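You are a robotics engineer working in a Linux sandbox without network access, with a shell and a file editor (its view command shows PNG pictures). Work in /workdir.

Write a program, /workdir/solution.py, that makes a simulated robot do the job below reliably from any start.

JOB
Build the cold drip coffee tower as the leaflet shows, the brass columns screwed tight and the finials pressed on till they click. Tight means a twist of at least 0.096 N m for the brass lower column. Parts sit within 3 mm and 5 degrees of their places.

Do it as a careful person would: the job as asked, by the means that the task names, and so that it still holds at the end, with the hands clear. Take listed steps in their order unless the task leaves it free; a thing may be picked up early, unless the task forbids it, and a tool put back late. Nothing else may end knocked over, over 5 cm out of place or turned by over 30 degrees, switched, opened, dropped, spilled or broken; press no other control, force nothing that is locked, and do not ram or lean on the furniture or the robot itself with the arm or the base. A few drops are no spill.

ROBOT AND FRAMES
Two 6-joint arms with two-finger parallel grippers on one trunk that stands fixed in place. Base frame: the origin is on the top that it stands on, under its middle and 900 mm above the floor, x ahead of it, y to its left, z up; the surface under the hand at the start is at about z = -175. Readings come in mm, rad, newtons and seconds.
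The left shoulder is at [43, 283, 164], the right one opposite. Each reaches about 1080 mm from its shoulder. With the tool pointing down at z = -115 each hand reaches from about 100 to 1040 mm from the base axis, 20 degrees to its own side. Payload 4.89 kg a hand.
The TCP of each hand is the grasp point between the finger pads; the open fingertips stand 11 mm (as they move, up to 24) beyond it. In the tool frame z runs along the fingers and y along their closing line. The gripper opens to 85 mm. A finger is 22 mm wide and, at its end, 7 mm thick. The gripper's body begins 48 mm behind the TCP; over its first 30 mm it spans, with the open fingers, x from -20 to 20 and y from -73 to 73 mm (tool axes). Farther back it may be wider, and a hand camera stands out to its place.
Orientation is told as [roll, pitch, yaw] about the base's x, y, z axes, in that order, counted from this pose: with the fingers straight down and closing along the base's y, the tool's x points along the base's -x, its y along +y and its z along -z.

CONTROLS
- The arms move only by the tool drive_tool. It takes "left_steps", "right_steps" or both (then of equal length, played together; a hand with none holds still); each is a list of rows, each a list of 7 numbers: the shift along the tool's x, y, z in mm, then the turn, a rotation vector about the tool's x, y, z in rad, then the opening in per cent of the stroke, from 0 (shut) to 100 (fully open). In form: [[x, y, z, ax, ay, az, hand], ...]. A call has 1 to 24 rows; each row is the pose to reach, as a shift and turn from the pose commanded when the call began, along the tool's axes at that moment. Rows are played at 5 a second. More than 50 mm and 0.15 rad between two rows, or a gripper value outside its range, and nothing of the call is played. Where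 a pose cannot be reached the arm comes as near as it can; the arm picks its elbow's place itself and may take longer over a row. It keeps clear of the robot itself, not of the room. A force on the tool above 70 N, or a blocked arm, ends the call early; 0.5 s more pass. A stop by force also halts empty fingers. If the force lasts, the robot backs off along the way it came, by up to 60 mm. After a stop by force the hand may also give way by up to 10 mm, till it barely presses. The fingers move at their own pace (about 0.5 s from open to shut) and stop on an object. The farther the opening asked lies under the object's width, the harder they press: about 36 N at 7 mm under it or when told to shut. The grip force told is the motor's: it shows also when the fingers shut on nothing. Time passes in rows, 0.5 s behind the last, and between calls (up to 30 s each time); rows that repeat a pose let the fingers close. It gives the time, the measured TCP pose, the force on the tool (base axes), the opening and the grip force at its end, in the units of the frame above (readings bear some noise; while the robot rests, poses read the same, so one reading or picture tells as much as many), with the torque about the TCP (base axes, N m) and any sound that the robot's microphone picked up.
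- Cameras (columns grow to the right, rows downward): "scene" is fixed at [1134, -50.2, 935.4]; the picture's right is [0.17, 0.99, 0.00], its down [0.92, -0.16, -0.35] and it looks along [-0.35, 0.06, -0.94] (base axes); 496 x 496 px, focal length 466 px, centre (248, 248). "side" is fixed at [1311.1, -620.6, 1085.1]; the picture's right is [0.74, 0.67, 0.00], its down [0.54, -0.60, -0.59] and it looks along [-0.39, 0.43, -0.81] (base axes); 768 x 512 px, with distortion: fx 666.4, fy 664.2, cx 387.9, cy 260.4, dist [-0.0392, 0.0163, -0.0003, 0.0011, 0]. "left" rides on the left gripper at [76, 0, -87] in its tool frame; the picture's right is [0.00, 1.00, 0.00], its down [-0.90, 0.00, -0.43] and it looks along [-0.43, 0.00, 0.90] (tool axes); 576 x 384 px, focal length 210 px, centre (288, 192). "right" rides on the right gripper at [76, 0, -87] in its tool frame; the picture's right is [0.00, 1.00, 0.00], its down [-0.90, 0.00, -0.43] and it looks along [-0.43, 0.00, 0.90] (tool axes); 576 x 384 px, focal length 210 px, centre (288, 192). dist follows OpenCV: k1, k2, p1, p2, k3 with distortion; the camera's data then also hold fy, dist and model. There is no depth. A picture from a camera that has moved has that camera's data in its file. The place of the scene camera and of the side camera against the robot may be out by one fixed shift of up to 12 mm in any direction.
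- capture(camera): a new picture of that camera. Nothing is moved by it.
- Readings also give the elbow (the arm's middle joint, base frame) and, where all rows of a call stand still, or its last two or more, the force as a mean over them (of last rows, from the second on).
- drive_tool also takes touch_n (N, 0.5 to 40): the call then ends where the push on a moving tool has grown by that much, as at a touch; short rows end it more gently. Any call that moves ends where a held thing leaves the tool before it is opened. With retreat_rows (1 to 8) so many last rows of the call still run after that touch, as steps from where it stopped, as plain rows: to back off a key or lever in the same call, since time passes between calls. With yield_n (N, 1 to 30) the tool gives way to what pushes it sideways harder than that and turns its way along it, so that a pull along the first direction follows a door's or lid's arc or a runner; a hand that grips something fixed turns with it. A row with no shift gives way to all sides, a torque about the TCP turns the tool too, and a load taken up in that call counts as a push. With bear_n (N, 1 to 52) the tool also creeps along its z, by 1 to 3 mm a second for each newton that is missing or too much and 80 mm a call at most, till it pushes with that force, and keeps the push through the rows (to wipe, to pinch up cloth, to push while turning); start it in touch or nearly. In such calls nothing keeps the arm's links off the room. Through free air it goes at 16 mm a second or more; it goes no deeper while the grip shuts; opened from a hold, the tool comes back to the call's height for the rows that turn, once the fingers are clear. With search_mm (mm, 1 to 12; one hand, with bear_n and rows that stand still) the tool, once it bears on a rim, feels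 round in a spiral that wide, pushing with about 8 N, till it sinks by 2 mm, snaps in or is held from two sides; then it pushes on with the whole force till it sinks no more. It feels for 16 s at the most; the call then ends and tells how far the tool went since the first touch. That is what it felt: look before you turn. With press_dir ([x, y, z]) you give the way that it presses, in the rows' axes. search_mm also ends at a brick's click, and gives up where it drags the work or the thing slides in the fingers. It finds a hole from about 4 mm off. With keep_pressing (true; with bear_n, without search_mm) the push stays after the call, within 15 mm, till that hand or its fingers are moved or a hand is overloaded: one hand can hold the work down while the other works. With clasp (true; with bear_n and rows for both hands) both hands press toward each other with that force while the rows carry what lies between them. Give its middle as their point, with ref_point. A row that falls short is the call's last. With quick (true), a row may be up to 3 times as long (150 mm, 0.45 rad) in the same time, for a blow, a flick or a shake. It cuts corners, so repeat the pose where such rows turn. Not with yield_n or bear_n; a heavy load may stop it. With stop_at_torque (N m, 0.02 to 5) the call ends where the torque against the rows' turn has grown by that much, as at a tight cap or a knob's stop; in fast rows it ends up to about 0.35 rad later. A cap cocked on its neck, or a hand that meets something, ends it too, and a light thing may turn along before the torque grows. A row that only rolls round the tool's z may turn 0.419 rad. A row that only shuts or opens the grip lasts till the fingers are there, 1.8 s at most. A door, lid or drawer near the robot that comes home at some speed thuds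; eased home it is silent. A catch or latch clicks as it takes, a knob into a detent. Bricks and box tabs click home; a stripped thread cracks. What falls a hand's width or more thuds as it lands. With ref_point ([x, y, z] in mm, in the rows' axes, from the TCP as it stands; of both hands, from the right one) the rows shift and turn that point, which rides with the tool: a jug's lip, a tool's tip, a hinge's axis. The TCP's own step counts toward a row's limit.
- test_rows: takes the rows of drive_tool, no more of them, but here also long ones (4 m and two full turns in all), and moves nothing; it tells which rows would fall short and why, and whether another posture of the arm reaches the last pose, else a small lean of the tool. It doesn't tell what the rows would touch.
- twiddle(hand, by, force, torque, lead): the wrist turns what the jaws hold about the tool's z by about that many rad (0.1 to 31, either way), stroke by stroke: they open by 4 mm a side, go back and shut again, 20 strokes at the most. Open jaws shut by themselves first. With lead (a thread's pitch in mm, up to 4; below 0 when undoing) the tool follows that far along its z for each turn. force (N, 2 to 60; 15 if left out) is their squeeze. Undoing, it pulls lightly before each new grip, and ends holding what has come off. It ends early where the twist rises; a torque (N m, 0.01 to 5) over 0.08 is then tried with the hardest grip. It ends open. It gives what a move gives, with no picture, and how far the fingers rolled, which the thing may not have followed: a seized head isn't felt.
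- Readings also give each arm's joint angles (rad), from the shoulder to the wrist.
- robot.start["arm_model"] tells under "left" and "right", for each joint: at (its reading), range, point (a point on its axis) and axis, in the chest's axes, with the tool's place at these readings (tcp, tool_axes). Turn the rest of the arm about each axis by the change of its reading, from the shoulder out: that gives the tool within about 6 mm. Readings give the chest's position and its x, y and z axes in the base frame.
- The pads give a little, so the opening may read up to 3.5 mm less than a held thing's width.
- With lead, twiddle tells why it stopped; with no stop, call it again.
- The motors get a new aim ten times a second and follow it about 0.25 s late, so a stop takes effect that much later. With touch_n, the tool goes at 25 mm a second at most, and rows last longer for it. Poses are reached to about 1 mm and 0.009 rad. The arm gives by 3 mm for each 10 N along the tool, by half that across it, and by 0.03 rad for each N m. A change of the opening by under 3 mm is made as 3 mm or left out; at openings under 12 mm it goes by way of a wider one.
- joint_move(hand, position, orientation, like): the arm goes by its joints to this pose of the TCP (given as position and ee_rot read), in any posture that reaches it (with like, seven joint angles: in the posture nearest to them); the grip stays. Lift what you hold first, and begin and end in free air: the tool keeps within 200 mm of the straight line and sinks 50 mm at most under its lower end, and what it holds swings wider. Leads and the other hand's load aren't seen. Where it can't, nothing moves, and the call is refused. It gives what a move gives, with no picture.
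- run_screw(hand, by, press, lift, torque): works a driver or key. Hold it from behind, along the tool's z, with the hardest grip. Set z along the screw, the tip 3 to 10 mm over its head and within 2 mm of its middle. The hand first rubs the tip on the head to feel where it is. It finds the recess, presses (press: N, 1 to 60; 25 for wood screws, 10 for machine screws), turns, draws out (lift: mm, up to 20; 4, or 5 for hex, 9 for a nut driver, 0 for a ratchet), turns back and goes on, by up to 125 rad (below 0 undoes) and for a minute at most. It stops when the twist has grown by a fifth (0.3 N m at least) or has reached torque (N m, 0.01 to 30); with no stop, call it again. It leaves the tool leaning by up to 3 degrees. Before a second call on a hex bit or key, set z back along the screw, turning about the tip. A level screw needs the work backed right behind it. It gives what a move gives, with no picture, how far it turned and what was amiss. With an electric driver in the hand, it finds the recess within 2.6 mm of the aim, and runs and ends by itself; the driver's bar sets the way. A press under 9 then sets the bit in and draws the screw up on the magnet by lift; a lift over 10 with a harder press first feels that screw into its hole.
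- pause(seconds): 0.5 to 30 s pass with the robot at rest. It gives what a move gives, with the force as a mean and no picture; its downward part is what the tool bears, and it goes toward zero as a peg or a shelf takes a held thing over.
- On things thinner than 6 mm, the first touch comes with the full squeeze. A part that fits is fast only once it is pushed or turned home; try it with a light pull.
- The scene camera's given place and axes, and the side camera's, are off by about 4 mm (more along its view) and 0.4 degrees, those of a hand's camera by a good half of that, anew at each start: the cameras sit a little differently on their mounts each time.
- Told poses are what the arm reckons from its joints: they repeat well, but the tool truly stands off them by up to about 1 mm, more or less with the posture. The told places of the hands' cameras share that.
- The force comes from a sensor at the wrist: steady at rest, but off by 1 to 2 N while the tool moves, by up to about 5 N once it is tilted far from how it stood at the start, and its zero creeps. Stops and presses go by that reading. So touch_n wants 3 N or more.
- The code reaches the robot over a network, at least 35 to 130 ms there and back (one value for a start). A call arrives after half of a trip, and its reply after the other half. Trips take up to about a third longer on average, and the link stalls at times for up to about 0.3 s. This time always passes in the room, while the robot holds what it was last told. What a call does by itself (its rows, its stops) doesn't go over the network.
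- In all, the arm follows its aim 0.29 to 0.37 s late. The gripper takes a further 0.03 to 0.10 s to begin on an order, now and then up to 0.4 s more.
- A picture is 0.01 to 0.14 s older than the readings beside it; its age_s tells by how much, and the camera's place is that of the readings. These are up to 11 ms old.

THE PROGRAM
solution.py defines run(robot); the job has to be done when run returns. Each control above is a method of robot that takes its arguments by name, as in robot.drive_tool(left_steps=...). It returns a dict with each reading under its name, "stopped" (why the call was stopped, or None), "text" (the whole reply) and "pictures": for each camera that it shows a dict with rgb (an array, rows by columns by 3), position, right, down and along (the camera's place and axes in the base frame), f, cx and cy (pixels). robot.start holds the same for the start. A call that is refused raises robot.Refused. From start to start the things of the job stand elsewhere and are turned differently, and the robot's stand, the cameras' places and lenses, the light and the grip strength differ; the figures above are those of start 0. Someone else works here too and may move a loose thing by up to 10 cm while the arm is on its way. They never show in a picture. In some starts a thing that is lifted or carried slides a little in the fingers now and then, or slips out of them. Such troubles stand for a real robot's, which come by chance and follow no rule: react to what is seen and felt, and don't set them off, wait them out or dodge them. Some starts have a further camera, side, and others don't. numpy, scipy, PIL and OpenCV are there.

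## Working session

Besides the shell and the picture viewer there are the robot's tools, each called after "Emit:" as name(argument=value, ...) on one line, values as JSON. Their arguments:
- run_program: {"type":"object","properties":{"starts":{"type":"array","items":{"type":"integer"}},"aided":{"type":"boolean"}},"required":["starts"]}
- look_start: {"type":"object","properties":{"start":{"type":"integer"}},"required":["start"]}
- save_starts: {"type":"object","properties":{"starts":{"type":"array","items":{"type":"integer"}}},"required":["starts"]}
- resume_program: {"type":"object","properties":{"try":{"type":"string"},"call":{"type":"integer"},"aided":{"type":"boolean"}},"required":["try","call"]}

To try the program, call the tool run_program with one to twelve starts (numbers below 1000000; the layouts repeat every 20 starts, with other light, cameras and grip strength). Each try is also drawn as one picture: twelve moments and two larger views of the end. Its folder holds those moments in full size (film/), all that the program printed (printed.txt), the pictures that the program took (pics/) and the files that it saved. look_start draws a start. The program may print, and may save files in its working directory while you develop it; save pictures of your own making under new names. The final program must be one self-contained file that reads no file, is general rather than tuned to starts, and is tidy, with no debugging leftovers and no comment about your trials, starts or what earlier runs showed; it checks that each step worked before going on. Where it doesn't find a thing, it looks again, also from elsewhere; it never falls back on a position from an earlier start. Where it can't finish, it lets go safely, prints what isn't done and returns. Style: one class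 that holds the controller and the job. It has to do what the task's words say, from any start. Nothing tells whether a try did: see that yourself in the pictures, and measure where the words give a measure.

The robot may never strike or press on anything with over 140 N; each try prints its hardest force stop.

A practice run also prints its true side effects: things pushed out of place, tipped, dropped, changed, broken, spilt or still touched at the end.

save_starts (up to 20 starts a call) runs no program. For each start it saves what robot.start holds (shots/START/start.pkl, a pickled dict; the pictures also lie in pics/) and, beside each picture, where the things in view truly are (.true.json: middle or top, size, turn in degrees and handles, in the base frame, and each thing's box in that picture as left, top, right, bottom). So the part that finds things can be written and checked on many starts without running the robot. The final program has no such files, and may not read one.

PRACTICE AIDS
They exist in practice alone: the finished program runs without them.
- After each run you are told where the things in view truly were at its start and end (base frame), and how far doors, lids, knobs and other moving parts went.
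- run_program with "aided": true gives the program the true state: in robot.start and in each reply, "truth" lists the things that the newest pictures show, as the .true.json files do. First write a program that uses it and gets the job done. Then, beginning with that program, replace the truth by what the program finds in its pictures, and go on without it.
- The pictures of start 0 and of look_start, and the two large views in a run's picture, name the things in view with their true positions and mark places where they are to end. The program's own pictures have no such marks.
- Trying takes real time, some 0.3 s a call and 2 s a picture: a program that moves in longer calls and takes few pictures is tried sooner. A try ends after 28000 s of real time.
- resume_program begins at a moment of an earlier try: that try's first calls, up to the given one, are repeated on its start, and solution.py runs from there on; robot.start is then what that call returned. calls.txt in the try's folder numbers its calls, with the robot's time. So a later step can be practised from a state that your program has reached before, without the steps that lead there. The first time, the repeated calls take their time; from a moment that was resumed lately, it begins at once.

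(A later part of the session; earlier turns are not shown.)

```bash
cd /workdir; cat dev/p1_shapes.py
```

```text
"""Builds the cold drip coffee tower, step by step as its leaflet shows.

Parts are found by fitting their known outlines to the hand cameras' pictures. Lengths are in
mm, angles in rad; a pose is a position p and a rotation matrix R in the robot's base frame.
"""
from functools import lru_cache
from itertools import islice, product
from types import SimpleNamespace as Record

import cv2
import numpy as np
from scipy.optimize import least_squares
from scipy.spatial.distance import cdist
from scipy.spatial.transform import Rotation

UP = np.array([0.0, 0.0, 1.0])
TOOL_DOWN = np.diag([-1.0, 1.0, -1.0])
TABLE_Z = -175.0
TRAY_FLOOR = 4.0
TRAY_SIZE = np.array([303.0, 264.0, 13.4])
LEAFLET_CORNERS = np.array([(0, -212, 0), (0, 212, 0), (-152, 212, 265), (-152, -212, 265)], float)
COLUMN_CIRCLE = 60.0
THIRD = 2 * np.pi / 3
RAY_STEPS = np.linspace(0, 1, 40)


# ---------------------------------------------------------------- geometry

def turn(rotvec):
    return Rotation.from_rotvec(rotvec).as_matrix()


def spin(angle):
    return turn(angle * UP)


def unit(vector):
    return vector / (np.linalg.norm(vector, axis=-1, keepdims=True) + 1e-9)


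def bearing(vector):
    return np.arctan2(vector[1], vector[0])


def heading(R):
    return bearing(R[:, 0])


def tilt(R):
    return np.arccos(np.clip(R[2, 2], -1, 1))


def angle_between(R, other):
    return Rotation.from_matrix(R.T @ other).magnitude()


def leaning(azimuth, angle):
    """The turn that leans the upright by the angle toward the azimuth."""
    return spin(azimuth) @ turn([0, angle, 0])


def at_height(p, z):
    return np.array([p[0], p[1], z])


def level_distance(a, b):
    return np.hypot(a[0] - b[0], a[1] - b[1])


def wrap(angle, period=2 * np.pi):
    return (angle + period / 2) % period - period / 2


def radial(angle):
    return np.stack([np.cos(angle), np.sin(angle), np.zeros_like(angle)], axis=-1)


def arc(centre, r, start=0.0, end=2 * np.pi):
    """Points and tangents of a level arc."""
    n = int(np.clip(r * (end - start) / 2.5, 10, 56))
    angles = start + (end - start) * (np.arange(n) + 0.5) / n
    return np.asarray(centre) + r * radial(angles), radial(angles + np.pi / 2)


def line(a, b):
    """Points and tangents of a straight edge."""
    a, b = np.asarray(a, float), np.asarray(b, float)
    length = np.linalg.norm(b - a)
    n = max(3, int(length / 3))
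    return a + (b - a) * (np.arange(n)[:, None] + 0.5) / n, np.tile((b - a) / length, (n, 1))


def ring(r, z, n=10):
    return r * radial(np.arange(n) * 2 * np.pi / n) + z * UP


def stack(*heights):
    return np.outer(heights, UP)


def rectangle(length, width, z, corner=0.0):
    """The four sides of a level rectangle, each cut short at its corners."""
    x, y = length / 2, width / 2
    return [edge for s in (-1, 1) for edge in (line((s * x, corner - y, z), (s * x, y - corner, z)),
                                               line((corner - x, s * y, z), (x - corner, s * y, z)))]


def grid(*axes):
    return np.stack(np.meshgrid(*axes, indexing="ij"), axis=-1).reshape(-1, len(axes))


def span(reach, step):
    return step * np.arange(-round(reach / step), round(reach / step) + 1)


# ---------------------------------------------------------------- the parts

def lathe(section, rims=(), at=(0, 0, 0), sides=True):
    """A turned solid: its (radius, height) section and the corners of it that show as rims."""
    section = np.array(section, float)
    radius, top = section.max(axis=0)
    solid = np.zeros((int(4 * top) + 8, int(8 * radius) + 16), np.uint8)
    middle = solid.shape[1] // 2
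    for side in (-1, 1):
        cv2.fillPoly(solid, [np.int32(np.round(section * [4 * side, 4] + [middle, 4]))], 1)
    solid = cv2.erode(solid, np.ones((5, 5), np.uint8))[:, middle:]
    walls = [(a, b) for a, b in zip(section, section[1:]) if sides and b[1] > a[1] + 4]
    levels = [level for a, b in zip(section, section[1:])
              for level in np.linspace(a, b, int(np.linalg.norm(b - a) / 5) + 2)[1:]]
    return Record(section=section, rims=section[list(rims)], walls=walls, solid=solid > 0,
                  skin=np.vstack([ring(r, z, 8 + int(r)) for r, z in levels]) + at,
                  at=np.array(at, float), radius=radius, top=top)


def resting_tilts(piece):
    """The tilts at which a turned solid can lie on a flat top, and the one at which it tips over."""
    rows, radii = np.nonzero(piece.solid)
    r, z = (piece.section - [0, np.average(rows, weights=radii + 0.5) / 4 - 1]).T
    tilts = np.radians(np.arange(181))
    lift = (np.outer(np.sin(tilts), r) - np.outer(np.cos(tilts), z)).max(axis=1)
    lowest = [k for k in range(181) if lift[k] == lift[max(k - 8, 0):k + 9].min()]
    return tilts[lowest], tilts[np.argmax(np.diff(lift) < 0)]


def shape(pieces, colour, core, curves=(), period=None, rest=TRAY_FLOOR, clear=False):
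    """colour: HSV bounds of the points in core; period: the turn after which it looks the same;
    rest: how high over the table its underside waits; clear: what lies behind it shows through."""
    body = pieces[0]
    widest = body.section[body.section[:, 0] > body.radius - 0.5, 1]
    tilts, tipping = resting_tilts(body)
    return Record(pieces=pieces, colour=colour, core=np.array(core, float), curves=list(curves),
                  period=period, rest=rest, clear=clear, tilts=[0.0] if period else list(tilts),
                  tipping=tipping, waist=widest.mean(), skin=np.vstack([s.skin for s in pieces]),
                  height=max(s.at[2] + s.top for s in pieces),
                  radius=max(np.hypot(*s.at[:2]) + s.radius for s in pieces))


def edges_only(curves):
    return Record(pieces=[], curves=curves, period=2 * np.pi, height=0.0)


def column_places():
    return COLUMN_CIRCLE * radial(THIRD * np.arange(3))


def column(shoulder, top, colour):
    section = [(0, 0), (8.8, 0), (8.8, shoulder), (4.7, shoulder), (4.7, top - 2), (3, top), (0, top)]
    return shape([lathe(section, (1, 2, 4))], colour, stack(*np.linspace(5, top - 8, 14)))


def base_shape():
    plate = lathe([(0, 0), (82, 0), (82, 18), (80, 20), (0, 20)], sides=False)
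    collar = lathe([(30.3, 0), (36, 0), (36, 6), (32.3, 6)], (0, 1, 2, 3), (0, 0, 20))
    studs = [lathe([(0, 0), (3, 0), (3, 11), (2, 12), (0, 12)], (1, 2), at + 20 * UP)
             for at in column_places()]
    label = [(points - [60, 0, 0], tangents) for points, tangents in rectangle(13.2, 50.2, 20.3)]
    return shape([plate, collar] + studs, ((26, 68), (0.08, 0.6), (0.5, 1)), ring(34.2, 26, 16),
                 label, 2 * np.pi, 0.0)


def shelf_shape():
    pieces = [lathe([(18.7, 0), (41, 0), (41, 8), (18.7, 8)], (3,), sides=False)]
    curves = []
    for k, at in enumerate(column_places()):
        angle, out, side = k * THIRD, at / COLUMN_CIRCLE, 13.4 * radial(k * THIRD + np.pi / 2)
        pieces.append(lathe([(5.4, 0), (13.4, 0), (13.4, 8), (5.4, 8)], (3,), at, False))
        pieces.append(lathe([(0, 0), (10, 0), (10, 8), (0, 8)], (), 44 * out, False))
        curves += [arc(at + 8 * UP, 13.4, angle - 1.5, angle + 1.5),
                   arc(8 * UP, 41, angle + 0.37, angle + THIRD - 0.37)]
        curves += [line(40 * out + s * side + 8 * UP, at + s * side + 8 * UP) for s in (-1, 1)]
    return shape(pieces, WALNUT, ring(30, 8, 12), curves, THIRD, TRAY_FLOOR + 12)


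WALNUT = ((14, 34), (0.26, 0.62), (0.15, 0.85))
BRASS = ((33, 68), (0.38, 1), (0.2, 1))
SHAPES = {
    "base": base_shape(),
    "shelf": shelf_shape(),
    "tray": edges_only([edge for d in (-3, 3) for edge in rectangle(*TRAY_SIZE + [d, d, 0], 18)]),
    "leaflet": edges_only(list(map(line, LEAFLET_CORNERS, np.roll(LEAFLET_CORNERS, 1, axis=0)))),
    "brass column": column(95, 116, BRASS),
    "black column": column(80, 97, ((-180, 360), (0, 0.42), (0, 0.55))),
    "finial": shape(
        [lathe([(0, 13), (5, 13), (5.7, 0), (9.3, 0), (9.3, 15.7), (4.9, 20.3), (0, 20.3)], (2, 3, 4, 5))],
        ((33, 68), (0.33, 1), (0.2, 1)), np.vstack([ring(6, 5, 5), ring(6, 14, 5)])),
    "carafe": shape(
        [lathe([(0, 0), (29.5, 0), (29.5, 37), (21, 55), (21, 65), (17.5, 65), (17.5, 55), (0, 55)],
               (1, 4, 5))],
        ((-180, 360), (0, 0.3), (0.42, 1)), np.vstack([ring(19, 65), ring(12, 50, 5)]), clear=True),
    "funnel": shape(
        [lathe([(0, 0), (15, 0), (16, 8), (23.5, 8), (23.5, 20), (20.4, 20), (5, 3), (0, 3)],
               (1, 3, 4, 5))],
        ((212, 232), (0.48, 1), (0.15, 1)), np.vstack([ring(19, 18), ring(11, 12, 5)])),
    "cup": shape(
        [lathe([(0, 0), (17, 0), (17, 13.5), (26.6, 13.5), (27, 59), (24, 59), (24, 17.5), (0, 17.5)],
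               (1, 3, 4, 5))],
        ((16, 38), (0.45, 1), (0.25, 1)), np.vstack([ring(16, 22), ring(16, 42)]), clear=True),
    "chamber": shape(
        [lathe([(0, 0), (17, 0), (17, 13.5), (29.5, 13.5), (29.5, 70), (26.5, 70), (26.5, 17.5),
                (0, 17.5)], (1, 3, 4, 5))],
        ((198, 216), (0.26, 0.64), (0.3, 1)), np.vstack([ring(18, 22), ring(18, 50)]), clear=True),
    "valve": shape(
        [lathe([(0, 0), (11, 0), (11, 11), (5.8, 11), (5.8, 42), (4.8, 43), (0, 43)], (1, 2, 4))],
        ((-15, 12), (0.4, 1), (0.2, 1)), np.vstack([ring(7, 7, 6), stack(16, 24, 32, 39)])),
    "filter": shape(
        [lathe([(0, 0), (21.5, 0), (23, 1.5), (23, 5), (6, 5), (6, 31), (5, 32), (0, 32)],
               (2, 3, 5))],
        ((-180, 360), (0, 0.16), (0.63, 1)), ring(16, 5, 12)),
    "spreader": shape(
        [lathe([(0, 0), (23, 0), (23, 6), (27, 6), (27, 9), (7, 9), (7, 22), (6, 23), (0, 23)],
               (1, 3, 4, 5, 6))],
        ((-180, 360), (0, 0.2), (0.3, 1)), np.vstack([ring(23.5, 9), ring(15, 9)])),
    "lid": shape(
        [lathe([(0, 0), (25.5, 0), (25.5, 6), (29.5, 6), (29.5, 11), (9, 11), (9, 24), (7.5, 25.5),
                (0, 25.5)], (1, 3, 4, 5, 6))],
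        WALNUT, np.vstack([ring(24, 11), ring(13, 11, 5)])),
}
TRAY_COLOURS = {"right": ((62, 140), (0.12, 0.55), (0.3, 1)),
                "left": ((150, 260), (0.03, 0.3), (0.25, 0.9))}


def thing(kind, p, R=None):
    return Record(kind=kind, shape=SHAPES[kind], p=np.array(p, float),
                  R=np.eye(3) if R is None else R, examined=False)


def moved(item, shift, R=None, about=None):
    """A copy of the thing, turned by R about a point (its own origin if none), then shifted."""
    R = np.eye(3) if R is None else R
    about = item.p if about is None else about
    return Record(**{**vars(item), "p": about + R @ (item.p - about) + shift, "R": R @ item.R})


def skin_of(item):
    return item.p + item.shape.skin @ item.R.T


def top_of(item):
    return skin_of(item)[:, 2].max()


def bottom_of(item):
    return skin_of(item)[:, 2].min()


def middle_of(item):
    return item.p + item.shape.height / 2 * item.R[:, 2]


def resting(kind, R, place):
    """A thing in the attitude R, its middle over the place and its lowest point level with it."""
    item = thing(kind, np.zeros(3), R)
    return moved(item, place - at_height(middle_of(item), bottom_of(item)))


def without(items, item):
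    return [other for other in items if other is not item]


def pixels(image, uv):
    cols = np.clip(np.rint(uv[..., 0]), 0, image.shape[1] - 1).astype(int)
    rows = np.clip(np.rint(uv[..., 1]), 0, image.shape[0] - 1).astype(int)
    return image[rows, cols]


def behind(points, eye, piece):
    """Which of the points, given in the frame of the piece's part, it hides from the eye."""
    start, ray = points - piece.at, unit(eye - points)
    to_middle, reach = piece.top / 2 * UP - start, np.hypot(piece.radius, piece.top / 2)
    closest = (to_middle * ray).sum(axis=1, keepdims=True)
    hit = np.linalg.norm(to_middle - closest * ray, axis=1) < reach
    if hit.any():
        first, last = (np.maximum(closest[hit] + way, 0.7) for way in (-reach, reach))
        path = start[hit, None] + (first + (last - first) * RAY_STEPS)[..., None] * ray[hit, None]
        cells = np.stack([np.hypot(path[..., 0], path[..., 1]), path[..., 2] + 1], axis=-1)
        hit[hit] = pixels(piece.solid, 4 * cells).any(axis=1)
    return hit


def unhidden(points, eye, items):
    seen = np.ones(len(points), bool)
    for item in items:
        local, local_eye = (points - item.p) @ item.R, (eye - item.p) @ item.R
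        for piece in item.shape.pieces:
            seen &= ~behind(local, local_eye, piece)
    return seen


def outline(item, eye, others=()):
    """Points and tangents of the thing's edges that can be seen from the eye, one to a pixel."""
    curves = list(item.shape.curves)
    for piece in item.shape.pieces:
        curves += [arc(piece.at + z * UP, r) for r, z in piece.rims]
        x, y, z = (eye - item.p) @ item.R - piece.at
        for (r0, z0), (r1, z1) in piece.walls:
            cos = (r0 + (z - z0) * (r1 - r0) / (z1 - z0)) / max(np.hypot(x, y), 1e-6)
            for side in (-1, 1) if abs(cos) < 1 else ():
                out = radial(np.arctan2(y, x) + side * np.arccos(cos))
                curves.append(line(piece.at + r0 * out + z0 * UP, piece.at + r1 * out + z1 * UP))
    points = np.vstack([c[0] for c in curves]) @ item.R.T + item.p
    tangents = np.vstack([c[1] for c in curves]) @ item.R.T
    seen = np.flatnonzero(unhidden(points, eye, [item, *others]))
    cells = np.rint(150 * unit(points[seen] - eye)) @ [1, 400, 160000]
    seen = seen[np.unique(cells, return_index=True)[1]]
    return points[seen], tangents[seen]


def merged(items, eye):
    """One rigid thing made of all the edges of the items that can be seen from the eye."""
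    origin = items[0].p
    edges = [outline(item, eye, without(items, item)) for item in items]
    form = edges_only([(points - origin, tangents) for points, tangents in edges])
    return Record(shape=form, p=origin, R=np.eye(3))


# ---------------------------------------------------------------- the hand and its room

SIDE = {"left": 1, "right": -1}
OTHER = {"left": "right", "right": "left"}
STROKE = 85.0
ARM_AXIS = np.array([60.0, 420.0, 164.0])
ARM_REACH = 808.0
LENS = np.array([75.7, 0.0, -87.4])
LENS_AXES = np.array([[0, 1, 0], [-0.90264, 0, -0.43039], [-0.43039, 0, 0.90264]])
LENS_BOX = ((54, -22, -110), (100, 22, -66))


def tool_down(yaw, pitch=0.0):
    return leaning(yaw, pitch) @ TOOL_DOWN


def yaw_of(R):
    return heading(R @ TOOL_DOWN)


def finger_reach(opening):
    """How far the fingertips stand beyond the TCP at this opening."""
    return 24.2 - 57.15 + np.sqrt(57.15 ** 2 - (opening / 2 - 6) ** 2)


def finger_boxes(opening):
    """Boxes (low corner, high corner) in the tool's frame that hold the fingers and the palm."""
    tip, half = finger_reach(opening), opening / 2
    boxes = [((-20, -73, -100), (20, 73, -48))]
    for low, high in (((-11.5, half, tip - 40), (11.5, half + 7, tip)),
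                      ((-7.5, half, tip - 40), (7.5, half + 14, tip - 5)),
                      ((-19.5, min(half, 8), -60), (19.5, half + 14, tip - 38)),
                      ((-14, half, -60), (14, half + 40, tip - 43))):
        boxes += [(low, high), ((low[0], -high[1], low[2]), (high[0], -low[1], high[2]))]
    return np.array(boxes, float)


@lru_cache
def gripper_balls(opening):
    """Balls (x, y, z, radius) in the tool's frame that make up the gripper and its camera."""
    balls = [grid([0], [0], np.arange(-110, -240, -20), [42])]
    for low, high in np.concatenate([finger_boxes(opening), [LENS_BOX]]):
        box = grid(*[np.linspace(a, b, int((b - a) / 5) + 2) for a, b in zip(low, high)], [0])
        balls.append(box[((box[:, :3] == low) | (box[:, :3] == high)).any(axis=1)])
    return np.vstack(balls)


def wrist_joints(hand, p, R):
    """The middles of the wrist's three joints, from the tool's end on, and the shoulder."""
    side, last = SIDE[hand], p - 242 * R[:, 2]
    axis = ARM_AXIS * [1, side, 1]
    across = radial(bearing(last - axis) + side * np.arcsin(134 / level_distance(last, axis)) + np.pi / 2)
    middle = last + 100 * unit(np.cross(across, R[:, 2]))
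    return last, middle, middle + 127 * side * across, axis - 134 * side * across


def within_reach(hand, p, R, spare=6.0):
    """Whether the arm is long enough for the pose and its last joint can turn that far."""
    last, middle, _, shoulder = wrist_joints(hand, p, R)
    rolled = np.arccos(np.clip(unit(middle - last) @ R[:, 0], -1, 1))
    return np.linalg.norm(middle - shoulder) < ARM_REACH - spare and rolled < 2.8 and abs(yaw_of(R)) < 2.7


def reaching(hand, place, spare):
    """This hand if it reaches the place with so much to spare or is the nearer, else the other."""
    return hand if place[1] * SIDE[hand] > 0 or within_reach(hand, place, TOOL_DOWN, spare) else OTHER[hand]


def drawn_in(hand, p, R):
    """The pose, drawn level toward the shoulder where the arm is too short for it."""
    _, middle, _, shoulder = wrist_joints(hand, p, R)
    excess = level_distance(middle, shoulder) - np.sqrt(ARM_REACH ** 2 - (middle - shoulder)[2] ** 2)
    return p - max(excess, 0) * unit(at_height(middle - shoulder, 0)), R


def in_steps(start, stops, pace):
    """Poses along straight lines from the start through the stops, each a row from the last."""
    path = []
    for (p0, R0), (p, R) in zip([start, *stops], stops):
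        swing = Rotation.from_matrix(R0.T @ R).as_rotvec()
        n = int(np.ceil(max(1, np.linalg.norm(p - p0) / pace, np.linalg.norm(swing) / 0.145) - 1e-6))
        path += [(p0 + (p - p0) * k / n, R0 @ turn(swing * k / n)) for k in range(1, n + 1)]
    return path


def hand_balls(hand, p, R, opening):
    """Balls (x, y, z, radius) that make up the gripper and the wrist at a pose."""
    balls = gripper_balls(opening).copy()
    balls[:, :3] = balls[:, :3] @ R.T + p
    last, middle, first, _ = wrist_joints(hand, p, R)
    wrist = np.vstack([np.linspace(last, middle, 3), np.linspace(middle, first, 4)])
    return np.vstack([balls, np.column_stack([wrist, np.full(len(wrist), 58.0)])])


def posts_of(items):
    """Upright posts (x, y, radius, top) that hold the things."""
    posts = [np.zeros((0, 4))]
    for item in items:
        if tilt(item.R) > 0.1:
            posts.append(np.insert(skin_of(item), 2, 1.0, axis=1))
            continue
        for piece in item.shape.pieces:
            r, z = piece.section[piece.section[:, 0] > 0].T
            posts.append(np.insert(item.p + (piece.at + stack(*z)) @ item.R.T, 2, r, axis=1))
    return np.vstack(posts)


def clearance(balls, posts, enough=12.0):
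    """The least gap between balls and posts, up to enough. A gap in height counts fourfold."""
    gap, lowest = enough, balls[:, 2] - balls[:, 3]
    for band in np.array_split(posts[np.argsort(posts[:, 3])], 8):
        low = lowest < band[:, 3].max(initial=-np.inf) + enough / 4
        aside = cdist(balls[low, :2], band[:, :2]) - band[:, 2] - balls[low, 3:]
        gap = np.maximum(aside, 4 * (lowest[low, None] - band[:, 3])).min(initial=gap)
    return gap


def height_near(posts, place, reach):
    """The highest top of the posts within reach of a place."""
    return posts[cdist(posts[:, :2], [place[:2]])[:, 0] < posts[:, 2] + reach, 3].max(initial=TABLE_Z)


def posts_at(item, posts):
    """Posts that are given in a thing's frame, in the base frame."""
    return np.insert(posts[:, [0, 1, 3]] @ item.R.T + item.p, 2, posts[:, 2], axis=1)


BENCH_POSTS = grid([100], span(700, 100), [140], [0])
LEAFLET_POSTS = np.vstack([grid([-152 * k], span(210, 21), [15], [265 * min(k, 1) + 15])
                           for k in np.arange(9) / 7])
TRAY_POSTS = np.vstack([np.insert(points, 2, 3.5, axis=1) for points, _ in rectangle(*TRAY_SIZE)]
                       + [grid(span(120, 30), span(105, 35), [25], [TRAY_FLOOR])])
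BASKET_POSTS = grid(span(240, 60), [-235, -295, -355], [45], [120])     # from the right tray's middle


def option(p, R, width, opening, cost, then=()):
    """A pose for the hand, which needs room there open and shut, and at the poses that follow."""
    return Record(p=p, R=R, width=width, opening=opening, cost=cost,
                  stances=[(p, R, width), (p, R, opening), *then])


def roomiest(hand, options, posts, roomy=10.0):
    """The option that gives the hand most room between the posts at the least cost."""
    best, best_merit = None, -np.inf
    for pose in sorted(options, key=lambda pose: pose.cost):
        if roomy - pose.cost > best_merit and all(within_reach(hand, p, R) for p, R, _ in pose.stances):
            pose.room = min(clearance(hand_balls(hand, *stance), posts, roomy) for stance in pose.stances)
            merit = pose.room + 8 * min(pose.room - 2, 0) - pose.cost
            if merit > best_merit:
                best, best_merit = pose, merit
    if best is None:
        raise RuntimeError(f"a part lies beyond the reach of the {hand} hand")
    return best
```

```bash
cd /workdir; cat dev/p2_vision.py
```

```text
# ---------------------------------------------------------------- pictures

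WOOD = np.array([0.52, 0.40, 0.30])
TABLE_TOP = grid(np.arange(250, 880, 15), span(600, 15), [TABLE_Z])


def make_view(picture, mount=np.zeros(6)):
    """Prepares a picture for fitting; mount is the shift and turn of the camera in its own axes."""
    rgb = picture["rgb"].astype(np.float32) / 255
    left, _, right = np.linalg.svd(np.array([picture[k] for k in ("right", "down", "along")]))
    lab = cv2.cvtColor(rgb, cv2.COLOR_RGB2Lab)
    soft = cv2.GaussianBlur(lab, (0, 0), 0.7)
    du, dv = (cv2.Sobel(soft, cv2.CV_32F, i, 1 - i, scale=1 / 8) for i in (1, 0))
    uu, vv, uv = (du * du).sum(axis=2), (dv * dv).sum(axis=2), (du * dv).sum(axis=2)
    free = np.zeros(rgb.shape[:2], np.uint8)
    free[3:-3, 3:-3] = 1
    view = remounted(Record(told_eye=np.array(picture["position"], float), told_axes=left @ right,
                            f=picture["f"], centre=np.array([picture["cx"], picture["cy"]]) - 0.5,
                            grain=np.dstack([uu - vv, 2 * uv]) / (uu + vv + 3.0)[..., None],
                            lab=lab, free=free), mount)
    view.hsv = cv2.cvtColor(cv2.GaussianBlur(balanced(view, rgb), (0, 0), 0.6), cv2.COLOR_RGB2HSV)
    view.hsv[..., 0] -= 360 * (view.hsv[..., 0] > 330)
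    return view


def balanced(view, rgb):
    """The picture without its colour cast, as told by the table's wood."""
    uv = project(view, TABLE_TOP)
    r, g, b = colours = pixels(rgb, uv[pixels(view.free, uv) > 0]).T
    wood = colours[:, (r > 0.2) & (g < 0.9 * r) & (b < 0.75 * r) & (b < g)]
    if wood.shape[1] < 30:
        return rgb
    gain = np.float32(WOOD / np.median(wood, axis=1))
    return np.minimum(np.minimum(rgb * gain, gain.min()) / np.sqrt(gain[1]), 1)


def remounted(view, mount):
    return Record(**{**vars(view), "eye": view.told_eye + mount[:3] @ view.told_axes,
                     "axes": turn(mount[3:]) @ view.told_axes})


def project(view, points):
    seen = (points - view.eye) @ view.axes.T
    return view.centre + view.f * seen[..., :2] / np.maximum(seen[..., 2:], 5.0)


def on_level(view, uv, z):
    """Where the rays of pixels meet the level z."""
    rays = np.column_stack([(uv - view.centre) / view.f, np.ones(len(uv))]) @ view.axes
    return view.eye + rays * (z - view.eye[2]) / rays[:, 2:]


def normals(view, points, tangents):
    return unit(project(view, points + 0.1 * tangents) - project(view, points))[..., ::-1] * [1, -1]


def cover(view, points):
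    """Takes what lies behind the convex hull of the points out of the view."""
    hull = cv2.convexHull(np.int32(np.clip(project(view, points), -4000, 4000)))
    cv2.fillConvexPoly(view.free, hull, 0)
    cv2.polylines(view.free, [hull], True, 0, 3)


def cover_thing(view, item):
    for piece in item.shape.pieces:
        cover(view, item.p + piece.skin @ item.R.T)


def cover_edges(view, item, others=()):
    points, tangents = outline(item, view.eye, others)
    ends = project(view, points[:, None] + tangents[:, None] * [[-1.5], [1.5]])
    cv2.polylines(view.free, list(np.int32(np.clip(np.rint(ends), -9, 4000))), False, 0, 2)


def rub_out(view, item):
    """Takes a known thing out of the view, but for a flat top on which something may lie."""
    if item.shape.period:
        cover_edges(view, item)
    else:
        cover_thing(view, item)


def in_sight(view, item, others=()):
    """The share of the thing's outline that lies open in the view."""
    points = outline(item, view.eye, others)[0]
    return pixels(view.free, project(view, points)).sum() / max(len(outline(item, view.eye)[0]), 1)


def coloured(view, bounds):
    low, high = np.array(bounds, np.float32).T
    return ((view.hsv >= low) & (view.hsv <= high)).all(axis=2)


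def edge_scores(view, points, tangents, shifts):
    """For each shift of an outline, how well the picture's edges run along it (up to 1)."""
    n = normals(view, points + shifts.mean(axis=0), tangents)
    wanted = np.column_stack([n[:, 0] ** 2 - n[:, 1] ** 2, 2 * n[:, 0] * n[:, 1]])
    uv = project(view, points + shifts[:, None])
    free = pixels(view.free, uv)
    agreement = (pixels(view.grain, uv) * wanted).sum(axis=2)
    return (agreement * free).sum(axis=1) / np.maximum(free.sum(axis=1), 0.5 * len(points) + 1)


def nearest_edges(view, uv, n, reach):
    """Where an edge crosses the normal of each outline pixel, and which of them have one."""
    if not len(uv):
        return uv, np.zeros(0, bool)
    steps = np.arange(-reach - 0.75, reach + 0.76, 0.25)
    profile = 0
    for aside in (-1, 0, 1):
        at = uv[:, None] + steps[:, None] * n[:, None] + aside * (n[:, None, ::-1] * [1, -1])
        profile = profile + cv2.remap(view.lab, at.astype(np.float32), None, cv2.INTER_CUBIC) / 3
    slope, steps = np.linalg.norm(profile[:, 4:] - profile[:, :-4], axis=2), steps[3:-3]
    before, here, after = slope[:, :-2], slope[:, 1:-1], slope[:, 2:]
    merit = here * (here >= before) * (here > after) * np.exp(-0.5 * (steps / reach) ** 2)
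    best = np.arange(len(uv)), merit.argmax(axis=1)
    bend = np.minimum(before[best] - 2 * here[best] + after[best], -1e-6)
    offset = steps[best[1]] + np.clip(0.125 * (before[best] - after[best]) / bend, -0.25, 0.25)
    return uv + offset[:, None] * n, merit[best] > 2.0


def solve(scene, spread, others=(), reaches=(3, 2, 1.5, 1.5)):
    """Fits outlines to edges. scene(x) lists (view, thing) pairs for the unknowns x, which are
    expected within spread of zero. Returns x and the share of the outline that met an edge."""
    spread = np.asarray(spread, float)
    x, share = np.zeros(len(spread)), 0.0
    for reach in reaches:
        matches, total = [], 0
        for view, item in scene(x):
            points, tangents = outline(item, view.eye, others)
            seen = pixels(view.free, project(view, points)) > 0
            points, n = points[seen], normals(view, points[seen], tangents[seen])
            edges, found = nearest_edges(view, project(view, points), n, reach)
            matches.append(((points[found] - item.p) @ item.R, edges[found], n[found]))
            total += len(points)
        if total < 12:
            return x, 0.0

        def misses(x):
            return np.concatenate([((project(view, local @ item.R.T + item.p) - edges) * n).sum(axis=1)
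                                   for (view, item), (local, edges, n) in zip(scene(x), matches)])

        miss = misses(x)
        slopes = np.column_stack([misses(x + step) - miss for step in np.diag(spread / 100)]) * 100
        change = np.zeros(len(x))
        for _ in range(6):
            weight = 2.0 / (1 + ((miss + slopes @ change) / (0.25 * reach)) ** 2)
            change = -np.linalg.solve((slopes.T * weight) @ slopes + np.eye(len(x)),
                                      (slopes.T * weight) @ miss + x / spread)
        x = x + change * spread
        share = (np.abs(miss + slopes @ change) < 0.7).sum() / total
    return x, share


def settle(views, item, freedoms, others=()):
    """Fits a thing's pose. freedoms: rows of (shift, rotation vector), each as long as expected."""
    freedoms = np.array(freedoms, float)

    def posed(x):
        return moved(item, x @ freedoms[:, :3], turn(x @ freedoms[:, 3:]), middle_of(item))

    x, share = solve(lambda x: [(view, posed(x)) for view in views], np.ones(len(freedoms)), others)
    return posed(x), share


def apart(view, item, other):
    """By how many pixels the outlines of two poses of a thing lie apart in the view."""
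    points, tangents = outline(item, view.eye)
    steps = project(view, (points - item.p) @ item.R @ other.R.T + other.p) - project(view, points)
    across = np.abs((steps * normals(view, points, tangents)).sum(axis=1))
    return np.percentile(across * pixels(view.free, project(view, points)), 90)


STILL = np.zeros((1, 3))
ON_LEVEL = np.diag([3, 3, 0, 0, 0, 0.05])[[0, 1, 5]]
ANY_WAY = np.diag([3, 3, 3, 0.1, 0.1, 0.1])


def level_shifts(reach, step):
    return grid(span(reach, step), span(reach, step), [0.0])


def best_shift(views, item, shifts, turns=STILL, others=()):
    """The thing at that shift and turn where its outline meets most edges, and its score."""
    best, best_score = item, -1.0
    for rotvec in turns:
        turned = moved(item, 0, turn(rotvec), middle_of(item))
        scores = np.mean([edge_scores(view, *outline(turned, view.eye, others), shifts)
                          for view in views], axis=0)
        if scores.max() > best_score:
            best, best_score = moved(turned, shifts[scores.argmax()]), scores.max()
    return best, best_score


def near(view, item, reach, others=()):
    """Roughly where the view shows a thing that is within reach of its last place."""
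    turns = stack(*span(0.07, 0.035)) if item.shape.period else STILL
    return best_shift([view], item, level_shifts(reach, 1.0), turns, others)[0]


def follow(view, item, reach, others=()):
    """Fits a thing near its last place. Returns it and the share of its outline that was met."""
    return settle([view], near(view, item, reach, others), ON_LEVEL, others)


def sight(view, item):
    """Fits a standing thing as one view shows it, however far off the camera's told place is."""
    ray = unit(item.p - view.eye)
    fits = [settle([view], near(view, moved(item, depth * ray), 10), [*ON_LEVEL, (*4 * ray, 0, 0, 0)])
            for depth in (-9, -3, 3, 9)]
    return max(fits, key=lambda fit: fit[1])[0]


def colour_share(view, item, shifts, mask):
    uv = project(view, item.shape.core @ item.R.T + item.p + shifts[:, None])
    free = pixels(view.free, uv)
    return (pixels(mask, uv) * free).sum(axis=1) / np.maximum(free.sum(axis=1), 0.6 * uv.shape[1])


def likeness(view, item):
    """How far the view shows the thing's colour in its place (0 to 1)."""
    if item.shape.clear:
        return 1.0
    return min(colour_share(view, item, STILL, coloured(view, item.shape.colour))[0] / 0.7, 1.0)


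def rated(views, item, others=(), freedoms=ON_LEVEL):
    """The thing fitted where it is, with the trust that the pictures give it (0 to 1)."""
    item, share = settle(views, item, freedoms, others)
    score = best_shift(views, item, STILL, others=others)[1]
    item.trust = max(likeness(view, item) for view in views) * np.sqrt(share * max(score, 0.0))
    return item


def support(view, item, others):
    """How much edge in the view the thing's pose explains beyond what chance would."""
    points, tangents = outline(item, view.eye, others)
    seen = pixels(view.free, project(view, points)) > 0
    length = np.linalg.norm(project(view, points + tangents) - project(view, points), axis=1)[seen].sum()
    return (edge_scores(view, points[seen], tangents[seen], STILL)[0] - 0.3) * length


def attitudes(kind, angle, z):
    """A thing resting at this tilt on the level z, turned to all sides."""
    turns = int(np.clip(0.55 * SHAPES[kind].height, 20, 64)) if np.sin(angle) > 0.01 else 1
    return [resting(kind, leaning(2 * np.pi * k / turns, angle), z * UP) for k in range(turns)]


def detect(view, poses, centre, reach, most):
    """The likeliest places, best first, within reach of the centre, of a thing in one of the poses."""
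    form = poses[0].shape
    mask = coloured(view, form.colour) | form.clear
    tile, hits = grid(np.arange(-24, 24, 2.0), np.arange(-24, 24, 2.0), [0.0]), [np.zeros((1, 5))]
    for k, pose in enumerate(poses):
        for middle in at_height(centre, 0) + level_shifts(reach, 48.0):
            item = moved(pose, middle)
            colour = colour_share(view, item, tile, mask)
            shifts, colour = tile[colour > 0.55], colour[colour > 0.55]
            if len(shifts):
                points, tangents = outline(item, view.eye)
                if form.period:
                    round_part = np.linalg.norm((points - item.p) @ item.R[:, :2], axis=1) < 41.5
                    points, tangents = points[round_part], tangents[round_part]
                scores = edge_scores(view, points, tangents, shifts) * np.minimum(1, colour / 0.8)
                hits.append(np.column_stack([scores, np.full(len(scores), k), middle + shifts])[scores > 0.2])
    hits, found = np.vstack(hits), []
    while len(found) < most and hits[:, 0].any():
        _, k, *place = hits[hits[:, 0].argmax()]
        hits[np.linalg.norm(hits[:, 2:] - place, axis=1) < form.radius + 4, 0] = 0
        item = moved(poses[int(k)], place)
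        turns = np.outer(np.arange(0, form.period or 0.04, 0.04), item.R[:, 2])
        found.append(rated([view], best_shift([view], item, level_shifts(2, 1.0), turns)[0]))
    return sorted(found, key=lambda item: -item.trust)


def standing(view, kind, table_z, most):
    """The likeliest places in the view of things of a kind that wait on the table."""
    poses = attitudes(kind, 0.0, table_z + SHAPES[kind].rest)
    return detect(view, poses, view.eye + [50, 0, 0], 240, most)


def refine(views, item, others):
    """Fits a thing that is only roughly known, in place and attitude, to several views."""
    for axis in np.vstack([np.eye(3), np.eye(3) / 2]):
        item = best_shift(views, item, grid(*[span(3, 1.5)] * 3), np.outer(span(0.24, 0.08), axis), others)[0]
    return rated(views, item, others, ANY_WAY)


def recognise(views, hunch, others, table_z):
    """Works out from several views how a thing lies that is suspected in about this place."""
    def merit(item):
        shown = sum(support(view, item, others) * (0.5 + 0.5 * likeness(view, item)) for view in views)
        return shown * (1 - 0.02 * tilt(item.R)) - 20 * max(table_z - 2.5 - bottom_of(item), 0)

    form, guesses = hunch.shape, [hunch]
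    slants = [a for a in np.arange(0.35, 1.5 if form.period else 3.0, 0.35)
              if np.abs(np.subtract(form.tilts, a)).min() > 0.17]
    for angle in form.tilts + slants:
        poses = attitudes(hunch.kind, angle, bottom_of(hunch))
        for view in views[:2 if angle in slants else 4]:
            guesses += detect(view, poses, middle_of(hunch), 0, 1)
    around = grid(span(16, 2), span(16, 2), span(24, 2))
    guesses = sorted((best_shift(views, guess, around, others=others)[0] for guess in guesses), key=merit)
    distinct = [guess for k, guess in enumerate(guesses)
                if all(angle_between(guess.R, better.R) > 0.1 for better in guesses[k + 1:])]
    item = max((refine(views, guess, others) for guess in distinct[-8:]), key=merit)
    off = min(np.subtract(form.tilts, tilt(item.R)), key=abs)
    level = moved(item, 0, turn(off * unit(np.cross(UP, item.R[:, 2]))), middle_of(item))
    level = rated(views, level, others, ANY_WAY[[0, 1, 2, 5]])
    return level if level.trust > item.trust - 0.04 and abs(off) < 0.15 else item


def fit_mount(views, base):
    """From several views of the base: how the camera sits, where the base stands, and the share
    of its outline that is then met."""
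    spread = np.array([2.5, 2.5, 4] + [0.004] * 3 + [8, 8, 1.0, 0.05])
    marks = ring(COLUMN_CIRCLE, 20, 6)

    def scene(x):
        item = moved(base, x[6:9], spin(x[9]))
        return [(remounted(view, x[:6]), item) for view in views]

    def marked(pairs):
        return np.ravel([project(view, marks @ item.R.T + item.p) for view, item in pairs])

    sighted = marked([(view, sight(view, base)) for view in views])
    rough = spread * least_squares(lambda x: np.append(2 * (marked(scene(x * spread)) - sighted), x),
                                   np.zeros(len(spread)), loss="soft_l1").x
    x, share = solve(lambda x: scene(rough + x), spread)
    return (rough + x)[:6], scene(rough + x)[0][1], share


def find_tray(view, bounds, table_z):
    """The tray of this colour, or None."""
    mask = np.uint8(coloured(view, bounds)) * view.free
    blobs, _ = cv2.findContours(mask, cv2.RETR_EXTERNAL, cv2.CHAIN_APPROX_NONE)
    if not blobs:
        return None
    border = on_level(view, max(blobs, key=cv2.contourArea)[:, 0], table_z + TRAY_SIZE[2])
    tray = thing("tray", [*cv2.minAreaRect(np.float32(border[:, :2]))[0], table_z])
    tray = best_shift([view], tray, level_shifts(33, 3), stack(*span(0.4, 0.02)))[0]
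    tray, score = best_shift([view], tray, level_shifts(3, 0.5), stack(*span(0.02, 0.004)))
    return tray if score > 0.5 else None


def find_leaflet(views):
    """The leaflet, which leans on its stand behind the left tray."""
    places = grid(np.arange(380, 610, 4), np.arange(0, 400, 4), [0])
    return best_shift(views, thing("leaflet", TABLE_Z * UP), places, stack(*span(0.44, 0.02)))[0]
```

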